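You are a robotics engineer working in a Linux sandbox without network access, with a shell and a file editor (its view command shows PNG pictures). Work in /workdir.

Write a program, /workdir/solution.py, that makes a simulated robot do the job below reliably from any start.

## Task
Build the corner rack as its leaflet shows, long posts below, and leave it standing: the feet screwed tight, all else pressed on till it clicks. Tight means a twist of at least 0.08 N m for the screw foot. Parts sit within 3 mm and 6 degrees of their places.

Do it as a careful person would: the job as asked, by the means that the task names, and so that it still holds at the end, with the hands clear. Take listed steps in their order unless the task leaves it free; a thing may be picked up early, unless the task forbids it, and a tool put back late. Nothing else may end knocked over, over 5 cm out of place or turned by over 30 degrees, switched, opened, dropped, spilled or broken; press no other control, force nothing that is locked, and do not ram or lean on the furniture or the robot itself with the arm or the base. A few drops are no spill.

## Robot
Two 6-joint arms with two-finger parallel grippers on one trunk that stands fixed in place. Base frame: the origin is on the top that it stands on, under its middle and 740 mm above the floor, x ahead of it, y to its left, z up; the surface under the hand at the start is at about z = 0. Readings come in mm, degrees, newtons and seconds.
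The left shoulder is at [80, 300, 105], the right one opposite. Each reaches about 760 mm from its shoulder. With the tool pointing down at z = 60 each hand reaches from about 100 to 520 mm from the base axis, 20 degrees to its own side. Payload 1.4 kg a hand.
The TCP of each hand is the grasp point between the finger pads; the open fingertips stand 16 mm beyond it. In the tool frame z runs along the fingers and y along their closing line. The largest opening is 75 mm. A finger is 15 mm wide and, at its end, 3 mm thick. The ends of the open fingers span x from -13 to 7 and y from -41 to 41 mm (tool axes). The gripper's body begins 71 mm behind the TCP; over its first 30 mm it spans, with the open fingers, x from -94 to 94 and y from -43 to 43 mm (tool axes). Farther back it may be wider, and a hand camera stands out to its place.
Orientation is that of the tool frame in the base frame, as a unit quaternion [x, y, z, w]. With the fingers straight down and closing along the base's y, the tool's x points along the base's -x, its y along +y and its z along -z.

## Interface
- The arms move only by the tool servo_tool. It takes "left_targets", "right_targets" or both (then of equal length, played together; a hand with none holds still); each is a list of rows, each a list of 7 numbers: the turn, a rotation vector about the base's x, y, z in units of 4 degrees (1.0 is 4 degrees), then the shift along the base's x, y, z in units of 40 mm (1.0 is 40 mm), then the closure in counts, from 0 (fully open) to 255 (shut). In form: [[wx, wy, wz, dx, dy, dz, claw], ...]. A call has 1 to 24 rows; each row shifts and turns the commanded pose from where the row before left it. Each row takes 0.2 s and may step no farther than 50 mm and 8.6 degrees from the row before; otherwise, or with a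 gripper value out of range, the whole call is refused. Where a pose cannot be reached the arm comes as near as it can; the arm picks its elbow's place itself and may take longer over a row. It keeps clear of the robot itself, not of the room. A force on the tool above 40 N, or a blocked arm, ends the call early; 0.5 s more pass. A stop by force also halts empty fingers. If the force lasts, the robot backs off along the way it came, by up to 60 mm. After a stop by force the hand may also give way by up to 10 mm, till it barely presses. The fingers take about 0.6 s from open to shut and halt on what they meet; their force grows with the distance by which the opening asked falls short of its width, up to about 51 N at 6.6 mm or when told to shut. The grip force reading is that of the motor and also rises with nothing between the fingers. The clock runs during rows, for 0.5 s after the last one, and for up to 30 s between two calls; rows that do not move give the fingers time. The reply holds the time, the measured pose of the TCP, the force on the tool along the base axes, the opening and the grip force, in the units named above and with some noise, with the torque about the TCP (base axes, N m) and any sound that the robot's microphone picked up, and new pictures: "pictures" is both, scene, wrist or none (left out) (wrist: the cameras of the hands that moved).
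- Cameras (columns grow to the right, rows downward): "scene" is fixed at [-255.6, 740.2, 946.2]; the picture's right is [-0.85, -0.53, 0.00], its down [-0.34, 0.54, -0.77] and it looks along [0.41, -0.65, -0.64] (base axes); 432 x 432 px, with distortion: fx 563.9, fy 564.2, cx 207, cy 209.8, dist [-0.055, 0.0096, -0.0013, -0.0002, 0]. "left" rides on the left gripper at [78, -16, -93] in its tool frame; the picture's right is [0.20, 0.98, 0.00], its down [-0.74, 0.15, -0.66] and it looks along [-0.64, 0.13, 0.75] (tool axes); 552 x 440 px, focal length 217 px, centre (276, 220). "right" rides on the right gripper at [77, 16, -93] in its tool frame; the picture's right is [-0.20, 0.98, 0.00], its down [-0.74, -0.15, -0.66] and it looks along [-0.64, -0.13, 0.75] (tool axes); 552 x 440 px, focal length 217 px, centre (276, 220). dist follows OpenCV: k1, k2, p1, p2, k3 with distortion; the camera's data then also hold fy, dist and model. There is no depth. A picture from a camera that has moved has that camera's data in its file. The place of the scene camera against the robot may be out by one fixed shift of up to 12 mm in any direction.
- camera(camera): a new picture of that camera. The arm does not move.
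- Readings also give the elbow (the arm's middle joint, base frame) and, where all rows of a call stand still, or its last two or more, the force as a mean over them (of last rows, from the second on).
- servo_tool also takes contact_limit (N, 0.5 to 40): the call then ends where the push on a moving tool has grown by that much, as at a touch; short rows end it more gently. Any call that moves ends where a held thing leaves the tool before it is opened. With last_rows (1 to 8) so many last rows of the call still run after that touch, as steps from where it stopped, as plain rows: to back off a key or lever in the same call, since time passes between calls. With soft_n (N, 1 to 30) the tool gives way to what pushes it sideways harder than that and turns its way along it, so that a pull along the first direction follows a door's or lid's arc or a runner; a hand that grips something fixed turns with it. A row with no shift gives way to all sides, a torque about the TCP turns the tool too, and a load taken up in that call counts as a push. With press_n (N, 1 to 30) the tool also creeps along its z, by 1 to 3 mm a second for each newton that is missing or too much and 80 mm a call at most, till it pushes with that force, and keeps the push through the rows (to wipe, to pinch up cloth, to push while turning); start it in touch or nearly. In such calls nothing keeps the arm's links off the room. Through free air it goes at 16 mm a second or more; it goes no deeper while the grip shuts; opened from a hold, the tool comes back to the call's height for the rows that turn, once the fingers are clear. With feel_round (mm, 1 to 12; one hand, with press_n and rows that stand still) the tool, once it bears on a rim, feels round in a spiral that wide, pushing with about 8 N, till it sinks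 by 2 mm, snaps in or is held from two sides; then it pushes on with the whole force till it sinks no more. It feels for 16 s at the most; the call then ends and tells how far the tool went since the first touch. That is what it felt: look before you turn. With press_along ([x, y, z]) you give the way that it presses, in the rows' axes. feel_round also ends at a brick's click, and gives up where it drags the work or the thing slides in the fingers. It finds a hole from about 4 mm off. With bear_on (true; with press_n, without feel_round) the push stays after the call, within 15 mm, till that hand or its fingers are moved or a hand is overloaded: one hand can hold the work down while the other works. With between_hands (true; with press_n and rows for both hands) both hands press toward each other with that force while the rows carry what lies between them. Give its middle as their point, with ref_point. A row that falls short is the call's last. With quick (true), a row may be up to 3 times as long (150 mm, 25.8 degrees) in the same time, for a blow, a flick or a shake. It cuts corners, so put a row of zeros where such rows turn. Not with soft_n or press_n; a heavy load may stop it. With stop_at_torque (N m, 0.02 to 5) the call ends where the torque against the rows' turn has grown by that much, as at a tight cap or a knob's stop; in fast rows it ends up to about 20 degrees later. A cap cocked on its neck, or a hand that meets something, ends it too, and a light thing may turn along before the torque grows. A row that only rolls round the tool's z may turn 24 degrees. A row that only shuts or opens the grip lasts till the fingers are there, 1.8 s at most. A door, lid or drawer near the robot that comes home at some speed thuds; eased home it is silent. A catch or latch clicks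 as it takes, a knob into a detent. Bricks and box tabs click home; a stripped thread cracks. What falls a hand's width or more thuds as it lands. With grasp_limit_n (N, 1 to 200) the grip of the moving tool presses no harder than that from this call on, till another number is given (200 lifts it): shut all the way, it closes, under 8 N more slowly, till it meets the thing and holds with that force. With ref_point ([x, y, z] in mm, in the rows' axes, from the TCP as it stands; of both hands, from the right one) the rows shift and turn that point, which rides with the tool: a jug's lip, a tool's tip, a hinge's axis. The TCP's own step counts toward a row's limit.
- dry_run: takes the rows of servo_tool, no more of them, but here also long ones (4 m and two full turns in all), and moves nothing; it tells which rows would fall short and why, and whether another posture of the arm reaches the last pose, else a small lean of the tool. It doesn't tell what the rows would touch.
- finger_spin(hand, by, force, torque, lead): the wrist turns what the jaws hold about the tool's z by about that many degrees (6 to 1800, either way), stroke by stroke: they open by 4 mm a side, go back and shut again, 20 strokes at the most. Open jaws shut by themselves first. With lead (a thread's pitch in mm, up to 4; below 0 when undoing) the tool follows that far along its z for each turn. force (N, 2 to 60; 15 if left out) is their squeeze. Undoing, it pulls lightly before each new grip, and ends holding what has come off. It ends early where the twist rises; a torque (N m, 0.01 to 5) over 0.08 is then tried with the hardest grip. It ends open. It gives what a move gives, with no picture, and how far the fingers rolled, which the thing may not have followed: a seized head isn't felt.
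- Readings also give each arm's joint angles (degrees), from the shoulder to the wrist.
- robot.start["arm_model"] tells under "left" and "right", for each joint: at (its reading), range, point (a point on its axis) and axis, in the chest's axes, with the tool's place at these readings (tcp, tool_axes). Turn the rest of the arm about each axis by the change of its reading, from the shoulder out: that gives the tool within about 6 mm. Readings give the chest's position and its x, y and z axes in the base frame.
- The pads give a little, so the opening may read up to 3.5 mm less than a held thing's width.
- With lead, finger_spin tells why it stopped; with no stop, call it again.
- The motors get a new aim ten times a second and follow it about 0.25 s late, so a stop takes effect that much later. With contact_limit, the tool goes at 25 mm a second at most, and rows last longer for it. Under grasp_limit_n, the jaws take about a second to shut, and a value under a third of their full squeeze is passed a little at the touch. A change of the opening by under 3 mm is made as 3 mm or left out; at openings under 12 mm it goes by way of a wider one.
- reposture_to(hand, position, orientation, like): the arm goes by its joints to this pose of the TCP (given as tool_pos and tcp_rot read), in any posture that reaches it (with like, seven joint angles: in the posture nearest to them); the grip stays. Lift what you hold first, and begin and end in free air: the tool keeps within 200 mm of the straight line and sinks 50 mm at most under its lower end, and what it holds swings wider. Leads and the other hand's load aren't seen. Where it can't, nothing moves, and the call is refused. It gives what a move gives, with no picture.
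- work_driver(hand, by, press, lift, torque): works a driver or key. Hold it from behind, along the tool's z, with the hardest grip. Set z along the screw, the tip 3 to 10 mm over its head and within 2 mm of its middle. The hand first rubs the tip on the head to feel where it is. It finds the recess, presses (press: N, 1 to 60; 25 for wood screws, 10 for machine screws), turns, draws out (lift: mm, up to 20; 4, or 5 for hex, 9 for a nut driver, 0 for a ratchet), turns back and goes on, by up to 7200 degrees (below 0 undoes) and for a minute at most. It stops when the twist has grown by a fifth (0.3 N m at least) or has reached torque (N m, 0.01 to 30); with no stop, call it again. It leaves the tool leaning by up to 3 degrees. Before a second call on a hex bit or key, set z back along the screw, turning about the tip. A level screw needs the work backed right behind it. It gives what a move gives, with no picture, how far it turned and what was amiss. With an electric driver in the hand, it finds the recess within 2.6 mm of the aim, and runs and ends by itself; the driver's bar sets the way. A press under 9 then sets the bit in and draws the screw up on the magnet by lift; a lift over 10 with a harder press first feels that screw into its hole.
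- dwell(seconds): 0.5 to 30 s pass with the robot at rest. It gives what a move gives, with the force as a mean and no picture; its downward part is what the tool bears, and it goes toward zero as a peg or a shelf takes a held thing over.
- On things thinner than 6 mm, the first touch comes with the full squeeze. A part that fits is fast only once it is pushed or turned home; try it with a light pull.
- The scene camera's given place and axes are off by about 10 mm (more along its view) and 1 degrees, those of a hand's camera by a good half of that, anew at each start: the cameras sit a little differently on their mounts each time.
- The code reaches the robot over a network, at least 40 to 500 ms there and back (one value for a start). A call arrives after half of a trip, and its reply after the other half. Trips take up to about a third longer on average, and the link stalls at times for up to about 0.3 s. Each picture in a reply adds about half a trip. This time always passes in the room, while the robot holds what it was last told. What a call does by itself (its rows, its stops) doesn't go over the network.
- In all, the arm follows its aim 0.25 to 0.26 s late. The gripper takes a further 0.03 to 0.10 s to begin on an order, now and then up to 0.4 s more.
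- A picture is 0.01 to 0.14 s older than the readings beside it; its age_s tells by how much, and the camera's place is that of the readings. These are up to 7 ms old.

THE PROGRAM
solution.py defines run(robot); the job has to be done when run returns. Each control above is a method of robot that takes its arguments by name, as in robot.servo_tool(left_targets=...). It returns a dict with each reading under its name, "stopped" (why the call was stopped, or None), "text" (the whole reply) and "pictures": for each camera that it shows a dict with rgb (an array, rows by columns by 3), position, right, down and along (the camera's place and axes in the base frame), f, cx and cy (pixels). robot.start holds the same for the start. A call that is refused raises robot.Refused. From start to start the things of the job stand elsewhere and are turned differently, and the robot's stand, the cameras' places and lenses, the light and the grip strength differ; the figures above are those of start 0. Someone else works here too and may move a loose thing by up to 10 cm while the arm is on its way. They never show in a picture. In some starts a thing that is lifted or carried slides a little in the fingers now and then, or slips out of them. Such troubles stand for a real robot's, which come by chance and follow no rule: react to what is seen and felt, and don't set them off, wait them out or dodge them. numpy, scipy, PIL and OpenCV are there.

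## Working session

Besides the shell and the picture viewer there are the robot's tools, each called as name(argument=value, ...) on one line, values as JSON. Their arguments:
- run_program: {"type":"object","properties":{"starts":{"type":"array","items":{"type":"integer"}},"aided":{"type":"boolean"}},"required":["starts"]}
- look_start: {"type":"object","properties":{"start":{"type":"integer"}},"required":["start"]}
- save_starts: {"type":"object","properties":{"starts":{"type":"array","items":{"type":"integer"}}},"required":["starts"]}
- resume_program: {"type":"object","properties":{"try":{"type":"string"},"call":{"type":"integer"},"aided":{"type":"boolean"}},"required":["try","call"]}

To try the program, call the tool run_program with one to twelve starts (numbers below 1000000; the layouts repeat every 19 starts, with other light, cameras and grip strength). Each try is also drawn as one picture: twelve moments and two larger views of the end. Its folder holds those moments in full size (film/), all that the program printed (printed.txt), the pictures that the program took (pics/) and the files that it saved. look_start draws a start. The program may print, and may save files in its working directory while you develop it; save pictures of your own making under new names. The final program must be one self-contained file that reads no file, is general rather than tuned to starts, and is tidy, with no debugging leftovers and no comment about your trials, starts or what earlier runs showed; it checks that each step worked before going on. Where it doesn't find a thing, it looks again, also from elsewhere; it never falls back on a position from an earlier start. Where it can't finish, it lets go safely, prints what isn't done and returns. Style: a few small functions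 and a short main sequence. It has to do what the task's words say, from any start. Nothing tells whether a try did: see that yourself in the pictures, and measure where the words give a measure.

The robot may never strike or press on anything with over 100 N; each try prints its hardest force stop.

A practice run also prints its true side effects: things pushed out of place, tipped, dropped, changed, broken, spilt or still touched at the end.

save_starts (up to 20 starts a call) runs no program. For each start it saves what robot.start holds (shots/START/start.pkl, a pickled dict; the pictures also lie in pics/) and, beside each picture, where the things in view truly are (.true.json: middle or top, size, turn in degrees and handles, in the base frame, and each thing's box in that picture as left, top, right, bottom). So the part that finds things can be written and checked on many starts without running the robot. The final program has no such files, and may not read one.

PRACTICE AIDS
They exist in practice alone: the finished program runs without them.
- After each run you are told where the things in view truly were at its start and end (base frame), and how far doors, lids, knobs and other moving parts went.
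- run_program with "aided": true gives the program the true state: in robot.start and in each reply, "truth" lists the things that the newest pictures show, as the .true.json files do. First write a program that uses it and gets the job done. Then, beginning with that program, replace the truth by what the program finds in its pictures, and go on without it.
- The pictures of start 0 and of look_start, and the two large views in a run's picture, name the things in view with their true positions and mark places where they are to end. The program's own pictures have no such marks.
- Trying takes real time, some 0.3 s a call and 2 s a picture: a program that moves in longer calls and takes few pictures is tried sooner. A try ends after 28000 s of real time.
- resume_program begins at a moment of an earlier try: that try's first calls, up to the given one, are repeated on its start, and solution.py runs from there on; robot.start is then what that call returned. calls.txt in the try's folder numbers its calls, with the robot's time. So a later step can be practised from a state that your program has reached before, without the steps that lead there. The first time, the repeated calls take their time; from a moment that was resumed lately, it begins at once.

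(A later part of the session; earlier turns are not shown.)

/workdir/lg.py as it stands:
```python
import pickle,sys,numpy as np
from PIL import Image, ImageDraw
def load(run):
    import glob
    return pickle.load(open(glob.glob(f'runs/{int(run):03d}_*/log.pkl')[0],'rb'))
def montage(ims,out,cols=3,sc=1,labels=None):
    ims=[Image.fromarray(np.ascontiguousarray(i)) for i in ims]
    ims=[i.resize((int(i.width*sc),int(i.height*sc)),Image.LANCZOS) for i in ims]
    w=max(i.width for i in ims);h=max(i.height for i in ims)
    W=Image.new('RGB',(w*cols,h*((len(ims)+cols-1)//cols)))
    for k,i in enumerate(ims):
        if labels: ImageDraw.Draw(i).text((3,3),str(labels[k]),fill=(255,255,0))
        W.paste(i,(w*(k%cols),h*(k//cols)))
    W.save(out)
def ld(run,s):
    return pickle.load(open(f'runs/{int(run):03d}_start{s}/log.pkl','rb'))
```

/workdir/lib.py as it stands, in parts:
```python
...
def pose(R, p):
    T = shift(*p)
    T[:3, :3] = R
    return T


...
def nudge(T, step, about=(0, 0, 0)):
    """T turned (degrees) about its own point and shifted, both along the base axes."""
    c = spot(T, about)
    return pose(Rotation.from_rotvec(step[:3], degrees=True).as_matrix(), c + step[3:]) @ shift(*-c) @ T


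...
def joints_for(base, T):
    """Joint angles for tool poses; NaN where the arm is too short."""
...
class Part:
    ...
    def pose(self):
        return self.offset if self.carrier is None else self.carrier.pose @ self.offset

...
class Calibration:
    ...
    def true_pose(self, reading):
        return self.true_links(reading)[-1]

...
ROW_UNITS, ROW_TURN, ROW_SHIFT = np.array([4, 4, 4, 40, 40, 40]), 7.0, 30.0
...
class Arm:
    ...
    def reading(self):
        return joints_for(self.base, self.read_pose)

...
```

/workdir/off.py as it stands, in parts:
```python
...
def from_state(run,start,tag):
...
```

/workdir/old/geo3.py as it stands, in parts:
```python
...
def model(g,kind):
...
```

run_program(starts=[1,3], aided=true)

```text
start 1: the program ran to its end; ended at 475 s after 213 calls; force stops 0; side effects: rk foot1 is still touched; picture: runs/021_start1/film.png
truly, at the start (base frame, mm): grey corner tray middle [314.0, -177.0, 15.0], turned 96.0 degrees; screw foot middle [209.0, -363.0, 23.0], turned -97.0 degrees; screw foot middle [202.0, -419.0, 23.0], turned -97.0 degrees; screw foot middle [195.0, -474.0, 23.0], turned -97.0 degrees; long post middle [376.0, -383.0, 59.0], turned -97.0 degrees; long post middle [369.0, -439.0, 59.0], turned -97.0 degrees; long post middle [362.0, -495.0, 59.0], turned -97.0 degrees; pink corner tray middle [175.0, 57.0, 15.0], turned -92.0 degrees; short post middle [320.0, -377.0, 43.0], turned -97.0 degrees; short post middle [313.0, -432.0, 43.0], turned -97.0 degrees; short post middle [307.0, -488.0, 43.0], turned -97.0 degrees; white corner tray middle [404.0, 62.0, 15.0], turned 96.0 degrees; post finial middle [451.0, -352.0, 11.0], turned 156.0 degrees; post finial middle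 [544.0, -459.0, 11.0], turned -67.0 degrees; guard rail middle [451.0, -183.0, 4.0], turned 65.0 degrees; drawer knob middle [380.0, 270.0, 20.0], turned -90.0 degrees
truly, at the end (base frame, mm): grey corner tray middle [362.0, -279.0, 15.0], turned 7.0 degrees; screw foot middle [268.0, -263.0, 32.0], turned 69.0 degrees; screw foot middle [201.0, -418.0, 47.0], turned -98.0 degrees; screw foot middle [195.0, -474.0, 23.0], turned -97.0 degrees; long post middle [376.0, -384.0, 59.0], turned -97.0 degrees; long post middle [369.0, -439.0, 59.0], turned -97.0 degrees; long post middle [362.0, -495.0, 59.0], turned -97.0 degrees; pink corner tray middle [175.0, 57.0, 15.0], turned -92.0 degrees; short post middle [320.0, -377.0, 43.0], turned -97.0 degrees; short post middle [313.0, -432.0, 43.0], turned -97.0 degrees; short post middle [307.0, -488.0, 43.0], turned -97.0 degrees; white corner tray middle [404.0, 62.0, 15.0], turned 96.0 degrees; post finial middle [451.0, -352.0, 11.0], turned 156.0 degrees; post finial middle [148.0, -428.0, 11.0], turned 129.0 degrees; post finial middle [544.0, -459.0, 11.0], turned -67.0 degrees; guard rail middle [454.0, -207.0, 4.0], turned 118.0 degrees
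an 8.801845776589373 [-30  45] (array([ 282.4, -117. ,   47.4]), np.float64(145.0)) T 96.6
   measure foot q0.53 h37 [ 0.2  0.  -0.   0.1 -0.3 -0. ]
   gripped foot at 25.8
   together foot [(0, 'r', 0.46, 36), (0, 'l', 0.74, 34), (1, 'r', 0.93, 251), (1, 'l', 0.33, 49)]
       [-2.8  2.1  0.1  3.5  0.2 -3.2 -0.2  0.3  0.  -0.7  0.3  0.2  0.1 -0.3 -0.  -0.7  0.3 -6.6] 12.1
93 low [ 299.7 -269.1   62.9] w 25.8 F [3.0, 2.1, 11.6] [0.08, 0.0, 0.02] 300,-269,44/-129/176
   socket [ 296.3 -270.7   18.6]
   # 188 {'stopped': 'stopped in row 5 (right hand): the held thing left the tool; the comma'}
   # 194 {'stopped': 'stopped in row 6 (right hand): the held thing left the tool; the comma'}
 | 75 g9 0.70 0.06 w25.8 44/158 | 150 g9 0.90 0.04 w27.4 43/85 | 225 g9 1.01 0.07 w26.6 42/12 | 300 g9 0.76 0.04 w27.0 42/-62 | 375 g9 0.83 0.07 w27.0 41/-136 | 450 g9 1.00 0.08 w27.0 41/151 | 525 g9 0.87 0.04 w27.0 41/77 | 600 g9 0.89 0.07 w26.6 41/4 | 675 g9 0.84 0.06 w27.0 40/-70 | 750 g9 0.77 0.07 w27.0 40/-143 | 825 g9 0.66 0.07 w27.0 39/143 | 900 g9 1.18 0.06 w26.6 39/70 | 975 g9 0.82 0.05 w27.0 38/-4 | 1050 g9 0.79 0.09 w27.0 38/-78 | 1125 g9 0.72 0.08 w27.0 38/-151 | 1200 g9 1.07 0.05 w27.0 38/136 | 1275 g9 1.07 0.09 w27.0 37/62 | 1350 g9 1.03 0.07 w27.0 37/-11 | 1425 g9 0.98 0.05 w26.6 36/-84 | 1500 g9 1.20 0.11 w27.0 36/-158 | 1575 g9 1.26 0.06 w26.2 36/130 | 1650 g9 0.66 0.06 w27.0 35/56 | 1725 g9 0.84 0.07 w26.6 35/-18 | 1800 g9 0.98 0.10 w27.0 35/-92 | 1875 g9 1.27 0.05 w27.0 34/-165 | 1950 g9 1.11 0.06 w27.0 34/122 | 2025 g9 0.80 0.11 w27.0 33/47 | 2100 g9 1.19 0.07 w26.6 33/-25 | 2175 g9 1.23 0.07 w27.0 33/-99 | 2250 g9 1.17 0.06 w26.6 32/-173 | 2325 g9 1.11 0.03 w23.9 32/156 | 2400 g9 nan -0.02 w0.0  | 2475 g9 0.49 0.07 w25.5  | 2550 g9 nan -0.07 w5.7  | 2625 g9 0.10 -0.01 w0.0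 
MARK foot0 call 202
plan inf None False T 455.6
   measure foot q0.71 h50 [ 0.4  0.1 -0.7 -0.3 -1.  -0. ]
   gripped foot at 25.8
Traceback (most recent call last):
  File "solution.py", line 1458, in run
    try: experiment(robot)
         ~~~~~~~~~~^^^^^^^
  File "solution.py", line 1493, in experiment
    hold_down(sc,L,hold)
    ~~~~~~~~~^^^^^^^^^^^
  File "solution.py", line 1419, in hold_down
    travel(scene, arm, arm.model.reading_for(shift(z=RISE) @ tool))
                                             ~~~~~~~~~~~~~~^~~~~~
ValueError: matmul: Input operand 1 does not have enough dimensions (has 0, gufunc core with signature (n?,k),(k,m?)->(n?,m?) requires 1)

calls 214 real 296

start 3: the program ran to its end; ended at 476 s after 209 calls; force stops 0; side effects: rk foot1 is still touched; picture: runs/021_start3/film.png
truly, at the start (base frame, mm): grey corner tray middle [298.0, -189.0, 15.0], turned 91.0 degrees; screw foot middle [270.0, -354.0, 23.0], turned -90.0 degrees; screw foot middle [270.0, -410.0, 23.0], turned -90.0 degrees; screw foot middle [270.0, -466.0, 23.0], turned -90.0 degrees; long post middle [438.0, -354.0, 59.0], turned -90.0 degrees; long post middle [438.0, -410.0, 59.0], turned -90.0 degrees; long post middle [438.0, -466.0, 59.0], turned -90.0 degrees; pink corner tray middle [173.0, 56.0, 15.0], turned 74.0 degrees; short post middle [382.0, -354.0, 43.0], turned -90.0 degrees; short post middle [382.0, -410.0, 43.0], turned -90.0 degrees; short post middle [382.0, -466.0, 43.0], turned -90.0 degrees; white corner tray middle [406.0, 85.0, 15.0], turned -99.0 degrees; post finial middle [495.0, -222.0, 11.0], turned 76.0 degrees; post finial middle [197.0, -414.0, 11.0], turned 58.0 degrees; post finial middle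 [302.0, -522.0, 11.0], turned -54.0 degrees; guard rail middle [489.0, -410.0, 30.0], turned -90.0 degrees
truly, at the end (base frame, mm): grey corner tray middle [329.0, -264.0, 15.0], turned 36.0 degrees; screw foot middle [240.0, -295.0, 32.0], turned 86.0 degrees; screw foot middle [267.0, -409.0, 45.0], turned -90.0 degrees; screw foot middle [270.0, -466.0, 23.0], turned -90.0 degrees; long post middle [438.0, -354.0, 59.0], turned -90.0 degrees; long post middle [438.0, -410.0, 59.0], turned -90.0 degrees; long post middle [438.0, -466.0, 59.0], turned -90.0 degrees; pink corner tray middle [173.0, 56.0, 15.0], turned 74.0 degrees; short post middle [382.0, -354.0, 43.0], turned -90.0 degrees; short post middle [382.0, -410.0, 43.0], turned -90.0 degrees; short post middle [382.0, -466.0, 43.0], turned -90.0 degrees; white corner tray middle [406.0, 85.0, 15.0], turned -99.0 degrees; post finial middle [495.0, -222.0, 11.0], turned 76.0 degrees; post finial middle [197.0, -414.0, 11.0], turned 58.0 degrees; post finial middle [302.0, -522.0, 11.0], turned -54.0 degrees; guard rail middle [489.0, -410.0, 30.0], turned -90.0 degrees

plan 8.6887788627885 [-30  45] (array([ 271.9, -126.7,   47.4]), np.float64(145.0)) T 97.1
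   measure foot q0.71 h50 [ 0.2  0.  -0.1  1.3 -1.2 -0. ]
   gripped foot at 26.4
   together foot [(0, 'r', 0.68, 54), (0, 'l', 0.78, 25), (1, 'r', 0.94, 239), (1, 'l', 0.84, 150)]
       [-0.7 -0.7  0.  -0.2 -0.1 -0.2 -0.2  0.2 -0.   0.6  0.2 -0.2  0.9  0.4  0.1 -3.1  1.6 -3.1] 5.7
92 low [ 276.6 -280.3   63.4] w 26.4 F [0.7, -0.6, 2.7] [0.08, -0.02, -0.03] 278,-279,44/-144/179
   socket [ 273.3 -281.1   18.2]
   # 184 {'stopped': 'stopped in row 8 (right hand): the held thing left the tool; the comma'}
   # 190 {'stopped': 'stopped in row 5 (right hand): the held thing left the tool; the comma'}
 | 75 g9 0.54 0.03 w26.4 44/142 | 150 g9 0.83 0.07 w26.8 43/68 | 225 g9 0.76 0.04 w27.2 42/-5 | 300 g9 0.88 0.05 w27.0 42/-79 | 375 g9 0.78 0.07 w27.0 42/-152 | 450 g9 0.77 0.02 w27.0 41/135 | 525 g9 0.60 0.05 w26.8 41/62 | 600 g9 0.94 0.01 w27.2 40/-11 | 675 g9 0.94 0.00 w26.8 40/-84 | 750 g9 1.08 0.09 w27.2 40/-157 | 825 g9 1.13 0.05 w26.6 39/129 | 900 g9 0.84 0.05 w27.0 39/56 | 975 g9 1.10 0.05 w26.8 39/-18 | 1050 g9 1.15 0.05 w26.8 38/-90 | 1125 g9 1.07 0.03 w27.0 38/-164 | 1200 g9 0.83 0.04 w26.8 37/123 | 1275 g9 1.24 0.08 w27.2 37/50 | 1350 g9 1.08 0.05 w26.6 37/-23 | 1425 g9 1.57 0.10 w27.0 37/-96 | 1500 g9 1.14 0.04 w26.4 36/-170 | 1575 g9 1.59 0.10 w27.0 36/117 | 1650 g9 1.17 0.08 w27.0 35/44 | 1725 g9 1.20 0.07 w26.8 35/-29 | 1800 g9 1.01 0.06 w27.0 35/-102 | 1875 g9 1.40 0.14 w26.4 34/-176 | 1950 g9 1.22 0.09 w27.2 34/111 | 2025 g9 1.50 0.08 w26.6 33/38 | 2100 g9 1.40 0.09 w26.8 33/-35 | 2175 g9 1.47 0.06 w26.6 33/-108 | 2250 g9 1.36 0.08 w26.6 32/180 | 2325 g9 nan -0.01 w8.9  | 2400 g9 0.26 0.06 w24.3  | 2475 g9 nan -0.01 w4.4  | 2550 g9 0.40 0.03 w0.2  | 2625 g9 0.48 0.01 w0.0 
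MARK foot0 call 201
plan inf None False T 459.8
   measure foot q0.73 h52 [ 0.2  0.2 -0.1  0.5 -1.1  0. ]
   gripped foot at 26.0
Traceback (most recent call last):
  File "solution.py", line 1458, in run
    try: experiment(robot)
         ~~~~~~~~~~^^^^^^^
  File "solution.py", line 1493, in experiment
    hold_down(sc,L,hold)
    ~~~~~~~~~^^^^^^^^^^^
  File "solution.py", line 1419, in hold_down
    travel(scene, arm, arm.model.reading_for(shift(z=RISE) @ tool))
                                             ~~~~~~~~~~~~~~^~~~~~
ValueError: matmul: Input operand 1 does not have enough dimensions (has 0, gufunc core with signature (n?,k),(k,m?)->(n?,m?) requires 1)

calls 210 real 290
```

```bash
cd /workdir && python3 - <<'EOF'
from lg import *
np.set_printoptions(precision=1,suppress=True,linewidth=200)
L=ld(21,3)
for k in list(range(76,96))+list(range(176,190)):
    r=L[k]
    if 'left_tool_pos' in r: print(k,r['time'],list(r['kw'])[0][:1],len(list(r['kw'].values())[0]),'L',r['left_tool_pos'],r['left_ft_force'],'R',r['right_tool_pos'],r['right_ft_force'],r['right_ft_torque'],r['right_gripper_width'],r['right_grip_force'])
print(L[184]['text'][:600])
EOF
```

```text
76 154.2 l 3 L [278.2, -122.2, 49.3] [-1.0, 3.5, 0.4] R [268.8, -359.1, 68.6] [0.8, 0.3, -0.7] [0.0, -0.03, -0.03] 26.4 53.6
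77 158.4 l 17 L [276.8, -119.7, 44.4] [0.3, -0.4, 9.9] R [268.9, -359.1, 68.7] [-0.1, 0.4, -1.3] [0.02, -0.04, -0.03] 26.4 53.3
78 160.8 r 6 L [276.8, -119.7, 44.4] [-0.8, 0.0, 10.7] R [270.4, -332.8, 83.6] [-1.9, 0.1, -1.6] [-0.02, -0.06, 0.04] 26.4 53.6
79 162.6 r 5 L [276.7, -119.7, 44.4] [0.7, 0.0, 9.9] R [271.3, -282.8, 76.0] [1.8, -0.2, 0.7] [0.02, 0.05, -0.01] 26.4 54.0
82 165.9 r 4 L [276.7, -119.7, 44.4] [0.7, 0.5, 11.1] R [274.3, -279.6, 67.9] [-3.9, -3.1, -1.6] [0.03, -0.08, 0.05] 26.4 53.6
83 167.1 r 2 L [276.7, -119.7, 44.4] [0.8, -0.7, 11.0] R [274.3, -280.5, 67.3] [2.2, 0.5, 1.9] [0.05, 0.02, -0.01] 26.4 54.2
84 168.3 r 2 L [276.7, -119.7, 44.4] [0.0, -0.6, 10.9] R [273.7, -280.4, 66.6] [0.9, 0.0, 1.2] [0.05, 0.03, 0.0] 26.4 54.7
85 169.6 r 2 L [276.7, -119.7, 44.4] [0.8, -0.4, 10.4] R [273.7, -280.5, 66.9] [0.4, 0.4, 0.3] [0.02, 0.01, -0.04] 26.4 53.9
86 170.8 r 2 L [276.7, -119.7, 44.4] [1.2, -0.1, 10.5] R [272.3, -280.9, 64.0] [0.5, 0.1, -0.5] [-0.02, 0.02, -0.01] 26.4 53.7
87 172.1 r 2 L [276.7, -119.8, 44.4] [0.1, -0.6, 10.2] R [272.5, -280.7, 64.0] [1.1, 0.4, 0.0] [-0.04, -0.02, -0.02] 26.4 54.3
88 173.3 r 2 L [276.7, -119.8, 44.4] [-0.2, 0.0, 10.1] R [272.6, -281.3, 63.9] [-0.1, 1.1, 0.2] [-0.01, 0.04, -0.01] 26.4 54.1
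89 174.6 r 2 L [276.7, -119.7, 44.4] [-0.6, -0.7, 10.5] R [272.7, -281.2, 64.0] [-1.1, 1.4, -1.2] [-0.01, -0.03, -0.05] 26.4 53.7
90 175.8 r 2 L [276.7, -119.8, 44.4] [-1.0, -0.5, 10.5] R [272.6, -280.4, 64.0] [-0.5, -1.6, -0.8] [0.02, -0.02, 0.02] 26.4 54.5
91 177.1 r 2 L [276.7, -119.8, 44.4] [0.0, -0.1, 10.0] R [273.4, -280.9, 64.9] [-1.5, -0.4, -0.3] [0.02, 0.01, -0.03] 26.4 53.9
92 178.5 r 3 L [276.7, -119.8, 44.4] [-0.1, -0.7, 9.7] R [276.8, -279.9, 63.3] [0.7, -0.6, 2.7] [0.08, -0.02, -0.03] 26.4 53.9
94 181.4 r 8 L [276.6, -119.8, 44.4] [0.6, -1.1, 10.7] R [277.4, -281.6, 61.7] [1.3, 0.6, 3.7] [0.01, -0.02, 0.03] 26.4 54.0
177 395.3 r 14 L [275.1, -120.7, 44.2] [0.0, 0.3, 9.8] R [273.2, -280.2, 51.7] [1.4, -1.1, 0.2] [0.05, 0.06, -0.04] 26.4 9.0
178 398.0 r 8 L [275.0, -120.7, 44.2] [0.0, 0.2, 9.9] R [272.9, -289.0, 50.3] [2.7, -0.7, -0.5] [0.06, 0.05, 0.06] 26.6 9.3
180 403.1 r 14 L [275.0, -120.7, 44.2] [0.3, -0.1, 9.4] R [273.1, -280.9, 52.1] [1.5, -0.4, 0.3] [0.06, 0.04, -0.02] 26.6 9.9
181 405.5 r 8 L [275.0, -120.7, 44.2] [-0.6, 0.4, 10.3] R [272.4, -289.1, 50.2] [-0.1, -2.1, 0.2] [0.11, -0.14, 0.08] 26.6 10.0
183 410.7 r 14 L [275.0, -120.8, 44.2] [0.6, 0.2, 10.0] R [272.9, -281.1, 52.0] [1.0, 0.9, 1.2] [0.01, 0.04, -0.03] 26.8 10.8
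184 413.7 r 8 L [278.2, -124.9, 48.3] [-0.4, -0.6, -1.0] R [278.7, -297.4, 50.0] [0.2, -0.4, -0.2] [0.0, -0.04, -0.01] 8.9 0.1
186 419.4 r 15 L [277.0, -123.4, 47.5] [-0.4, 0.9, 0.1] R [272.9, -278.0, 52.4] [0.6, 0.8, 0.4] [-0.02, 0.05, -0.05] 26.6 6.6
187 422.4 r 8 L [277.0, -123.4, 47.5] [-0.5, 0.5, -0.8] R [273.2, -279.7, 50.9] [1.6, 0.8, 1.0] [-0.07, 0.02, 0.06] 24.3 9.9
189 428.1 r 14 L [276.9, -123.3, 47.4] [-0.3, 0.6, -0.5] R [273.4, -277.4, 51.6] [0.4, 0.2, -0.4] [-0.05, 0.01, 0.01] 21.5 13.2
time: 413.7
left_tool_pos: [278.2, -124.9, 48.3]
left_tcp_rot: [0.41, 0.865, -0.127, 0.261]
left_ft_force: [-0.4, -0.6, -1.0]
left_mean force: [-0.02, 0.58, 10.39]
left_ft_torque: [-0.09, -0.03, 0.01]
left_gripper_width: 30.0
left_grip_force: 0.1
left_joint angles: [64.3, 27.0, 0.0, 92.2, 27.8, 97.1, 11.5]
left_elbow: [120.9, 173.9, 340.0]
right_tool_pos: [278.7, -297.4, 50.0]
right_tcp_rot: [0.344, 0.937, -0.042, 0.032]
right_ft_force: [0.2, -0.4, -0.2]
right_mean force: [3.67, -3.08, 0.78]
right_ft_torque: [0.0, -0.04, -0.01]
right_gripper_width: 8.9
right_grip_force: 0.1
right_joint angles:
```

View /workdir/runs/021_start3/film.png

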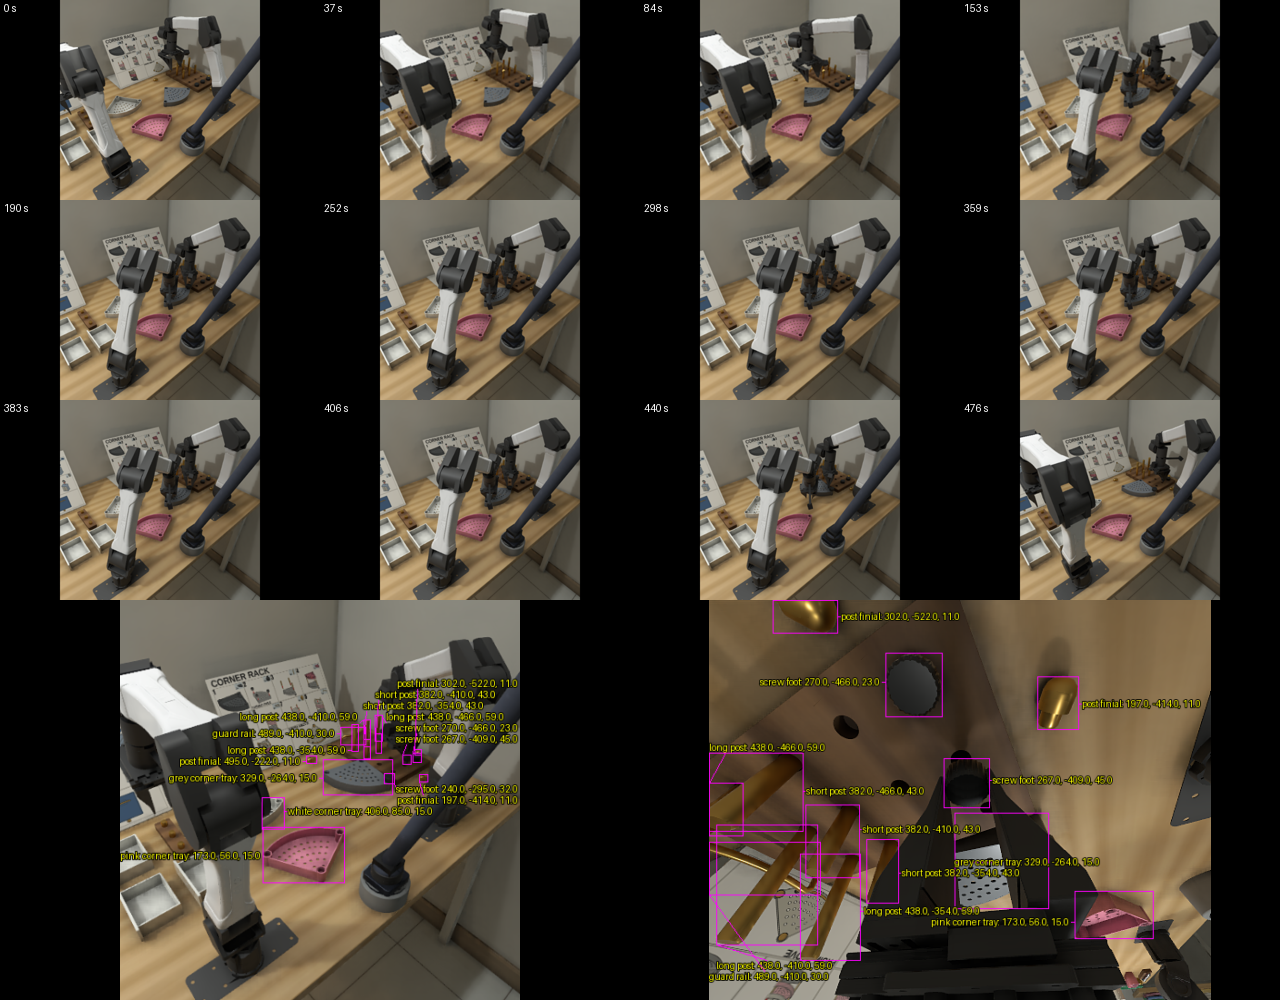

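```bash
cd /workdir && cat > t.py <<'EOF'
from off import *
np.set_printoptions(precision=2)
for run,st,tag,ks in((20,1,'stock',[86,88,89,91,92,147,148,150,151,153,154,156,157,159,160,161]),(21,3,'stock',[94,96,97,99,100,174,175,177,178,180,181,183,184])):
    sc,(Lf,R),L=from_state(run,st,tag); link=R.link
    cmd=None
    for k,r in enumerate(L):
        if 'right_tool_pos' not in r: continue
        link.state=r
        if cmd is None: cmd=R.read_pose
        for row in r['kw'].get('right_targets',[]): cmd=nudge(cmd,np.array(row[:6])*ROW_UNITS)
        if k in ks: print(k,R.pose[:3,3],'aim',R.model.true_pose(joints_for(R.base,cmd))[:3,3],'lag',joints_for(R.base,cmd)-R.reading,r['right_ft_force'],r['right_ft_torque'][2],R.reading[5].round(),r['right_gripper_width'])
EOF
python3 t.py
```

```text
89 [ 296.78 -271.28   51.58] aim [ 296.22 -270.6    52.51] lag [ 0.18 -0.3   0.08  0.06  0.03  0.19] [-0.5, 0.3, 0.7] -0.01 -27.0 27.4
92 [ 296.68 -271.76   52.99] aim [ 296.22 -270.6    52.51] lag [ 0.36  0.04  0.09 -0.08  0.17  0.38] [3.1, -0.1, -0.1] -0.01 -27.0 27.0
148 [ 296.35 -271.     52.86] aim [ 296.22 -270.6    52.51] lag [-0.05 -0.12  0.17 -0.2  -0.2   0.07] [0.4, 0.2, 0.3] -0.04 -27.0 27.0
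151 [ 296.25 -271.29   52.45] aim [ 296.22 -270.6    52.51] lag [ 0.01 -0.01 -0.03 -0.   -0.19  0.14] [0.2, -0.5, -0.6] -0.02 -27.0 26.6
154 [ 296.98 -271.08   52.49] aim [ 296.22 -270.6    52.51] lag [ 0.16 -0.3   0.29 -0.16  0.03  0.07] [-0.3, 0.6, -0.3] -0.02 -27.0 27.4
157 [ 295.77 -271.86   52.77] aim [ 296.22 -270.6    52.51] lag [ 0.21  0.12 -0.08 -0.09 -0.07  0.08] [0.6, 0.8, 1.0] -0.06 -27.0 27.4
160 [ 296.56 -270.39   53.09] aim [ 296.22 -270.6    52.51] lag [ 0.03 -0.09  0.24 -0.22  0.16  0.27] [0.5, -0.4, -0.2] 0.03 -27.0 27.4
161 [ 302.37 -278.18   53.11] aim [ 296.22 -270.6    52.51] lag [ 0.36 -0.13  0.63  0.74 -1.89  1.32] [3.8, -1.8, 1.2] 0.03 36.0 24.7
94 [ 276.74 -280.19   63.19] aim [ 274.85 -281.78   60.15] lag [-0.07  0.04  0.66 -0.34  0.6   0.54] [1.3, 0.6, 3.7] 0.03 39.0 26.4
96 [ 273.35 -281.21   52.34] aim [ 273.34 -280.97   52.21] lag [ 0.16  0.06 -0.01 -0.01  0.14  0.12] [1.6, 0.6, 0.4] -0.06 -23.0 26.8
97 [ 273.7  -280.98   51.83] aim [ 274.67 -281.83   48.84] lag [-0.26 -0.07  0.71 -1.04  0.14  0.83] [0.6, 0.6, 1.8] 0.07 39.0 26.8
99 [ 273.75 -281.33   52.05] aim [ 273.34 -280.97   52.21] lag [ 0.05 -0.26  0.17 -0.08 -0.11 -0.1 ] [-0.7, -0.5, 0.2] 0.0 -23.0 27.2
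100 [ 273.3  -281.27   51.82] aim [ 273.34 -280.97   52.21] lag [-0.25 -0.4   0.26 -0.16 -0.25  0.76] [1.5, 0.4, 0.6] 0.04 39.0 27.2
174 [ 273.93 -280.45   52.44] aim [ 273.34 -280.97   52.21] lag [-0.05  0.01  0.07  0.08  0.03 -0.19] [2.4, -0.3, 0.5] -0.03 -23.0 26.8
175 [ 272.42 -287.24   52.14] aim [ 273.34 -280.97   52.21] lag [ 0.39 -0.31  0.35 -0.45 -1.4   1.4 ] [-0.7, -2.2, 0.4] 0.09 38.0 26.8
177 [ 273.05 -280.54   51.88] aim [ 273.34 -280.97   52.21] lag [-0.   -0.29  0.15 -0.17  0.1  -0.27] [1.4, -1.1, 0.2] -0.04 -23.0 26.4
178 [ 272.32 -287.44   51.73] aim [ 273.34 -280.97   52.21] lag [ 0.35 -0.36  0.31 -0.39 -1.51  1.47] [2.7, -0.7, -0.5] 0.06 38.0 26.6
180 [ 272.96 -281.21   52.28] aim [ 273.34 -280.97   52.21] lag [ 0.17 -0.22  0.18 -0.26  0.1  -0.21] [1.5, -0.4, 0.3] -0.02 -23.0 26.6
181 [ 271.82 -287.55   51.64] aim [ 273.34 -280.97   52.21] lag [ 0.25 -0.43  0.34 -0.54 -1.69  1.36] [-0.1, -2.1, 0.2] 0.08 38.0 26.6
183 [ 272.77 -281.39   52.18] aim [ 273.34 -280.97   52.21] lag [ 0.32 -0.17  0.13 -0.27  0.33  0.16] [1.0, 0.9, 1.2] -0.03 -23.0 26.8
184 [ 278.   -295.76   51.13] aim [ 273.34 -280.97   52.21] lag [ 0.73 -0.27  0.46  0.82 -3.78  1.64] [0.2, -0.4, -0.2] -0.01 38.0 8.9
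```

```bash
cd /workdir && cat > t.py <<'EOF'
from off import *
np.set_printoptions(precision=2)
for run,st,tag in((21,3,'stock'),):
    sc,(Lf,R),L=from_state(run,st,tag); link=R.link
    for k,r in enumerate(L):
        if 'right_tool_pos' in r: link.state=r
        elif k>92 and k<188 and k%2: print(k,R.pose[:3,3],R.reading[4].round(2),Lf.pose[:3,3],[(t['centre'],t['yaw'],t['tilt']) for t in r.get('truth',[]) if 'grey' in t['name'] or 'foot' in t['name'] and t['centre'][2]>24])
EOF
python3 t.py
```

```text
93 [ 276.57 -280.29   63.36] 2.64 [ 270.48 -123.32   45.53] [([298.0, -189.0, 15.0], 91.0, 180), ([278.0, -279.0, 44.0], -144.0, 179)]
95 [ 276.74 -280.19   63.19] 1.5 [ 270.38 -123.32   45.53] [([298.0, -189.0, 15.0], 91.0, 180), ([278.0, -280.0, 44.0], 142.0, 179)]
101 [ 273.3  -281.27   51.82] 2.18 [ 270.18 -123.51   45.54] [([298.0, -190.0, 15.0], 91.0, 180), ([273.0, -281.0, 42.0], -5.0, 180)]
107 [ 273.61 -281.65   51.64] 2.14 [ 270.08 -123.59   45.55] [([298.0, -190.0, 15.0], 92.0, 180), ([273.0, -281.0, 42.0], -152.0, 180)]
113 [ 273.99 -282.25   52.5 ] 2.44 [ 270.08 -123.89   45.65] [([298.0, -191.0, 15.0], 92.0, 180), ([274.0, -282.0, 41.0], 62.0, 180)]
119 [ 273.32 -282.07   51.64] 2.5 [ 270.08 -123.89   45.65] [([298.0, -191.0, 15.0], 91.0, 180), ([273.0, -282.0, 40.0], -84.0, 180)]
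125 [ 273.91 -282.84   51.81] 2.32 [ 269.87 -123.99   45.64] [([298.0, -191.0, 15.0], 91.0, 180), ([273.0, -282.0, 39.0], 129.0, 180)]
131 [ 273.7  -283.03   51.9 ] 2.43 [ 269.87 -123.99   45.65] [([298.0, -191.0, 15.0], 91.0, 180), ([272.0, -282.0, 39.0], -18.0, 180)]
137 [ 273.81 -283.62   51.8 ] 2.54 [ 269.77 -124.09   45.65] [([297.0, -191.0, 15.0], 91.0, 180), ([272.0, -282.0, 38.0], -164.0, 180)]
143 [ 273.82 -283.83   51.71] 2.68 [ 269.67 -124.19   45.64] [([297.0, -192.0, 15.0], 91.0, 180), ([272.0, -283.0, 37.0], 50.0, 180)]
149 [ 273.64 -284.69   52.2 ] 2.5 [ 269.68 -124.19   45.63] [([297.0, -192.0, 15.0], 91.0, 180), ([271.0, -283.0, 37.0], -96.0, 180)]
155 [ 273.04 -284.6    51.71] 2.57 [ 269.58 -124.19   45.64] [([296.0, -192.0, 15.0], 91.0, 180), ([270.0, -283.0, 36.0], 117.0, 180)]
161 [ 273.31 -285.     52.47] 2.97 [ 269.58 -123.98   45.54] [([296.0, -193.0, 15.0], 91.0, 180), ([270.0, -283.0, 35.0], -29.0, 180)]
167 [ 273.21 -285.39   51.96] 3.01 [ 269.17 -123.89   45.43] [([296.0, -193.0, 15.0], 90.0, 180), ([269.0, -284.0, 34.0], -176.0, 180)]
173 [ 272.72 -286.58   51.95] 3.41 [ 268.87 -124.09   45.23] [([295.0, -193.0, 15.0], 90.0, 180), ([267.0, -284.0, 33.0], 38.0, 180)]
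179 [ 272.32 -287.44   51.73] 3.44 [ 268.78 -124.2    45.31] [([294.0, -194.0, 15.0], 90.0, 180), ([266.0, -284.0, 33.0], -108.0, 180)]
185 [ 278.   -295.76   51.13] 5.72 [ 271.87 -128.34   49.55] [([292.0, -191.0, 15.0], 88.0, 180), ([262.0, -281.0, 32.0], 138.0, 180)]
```

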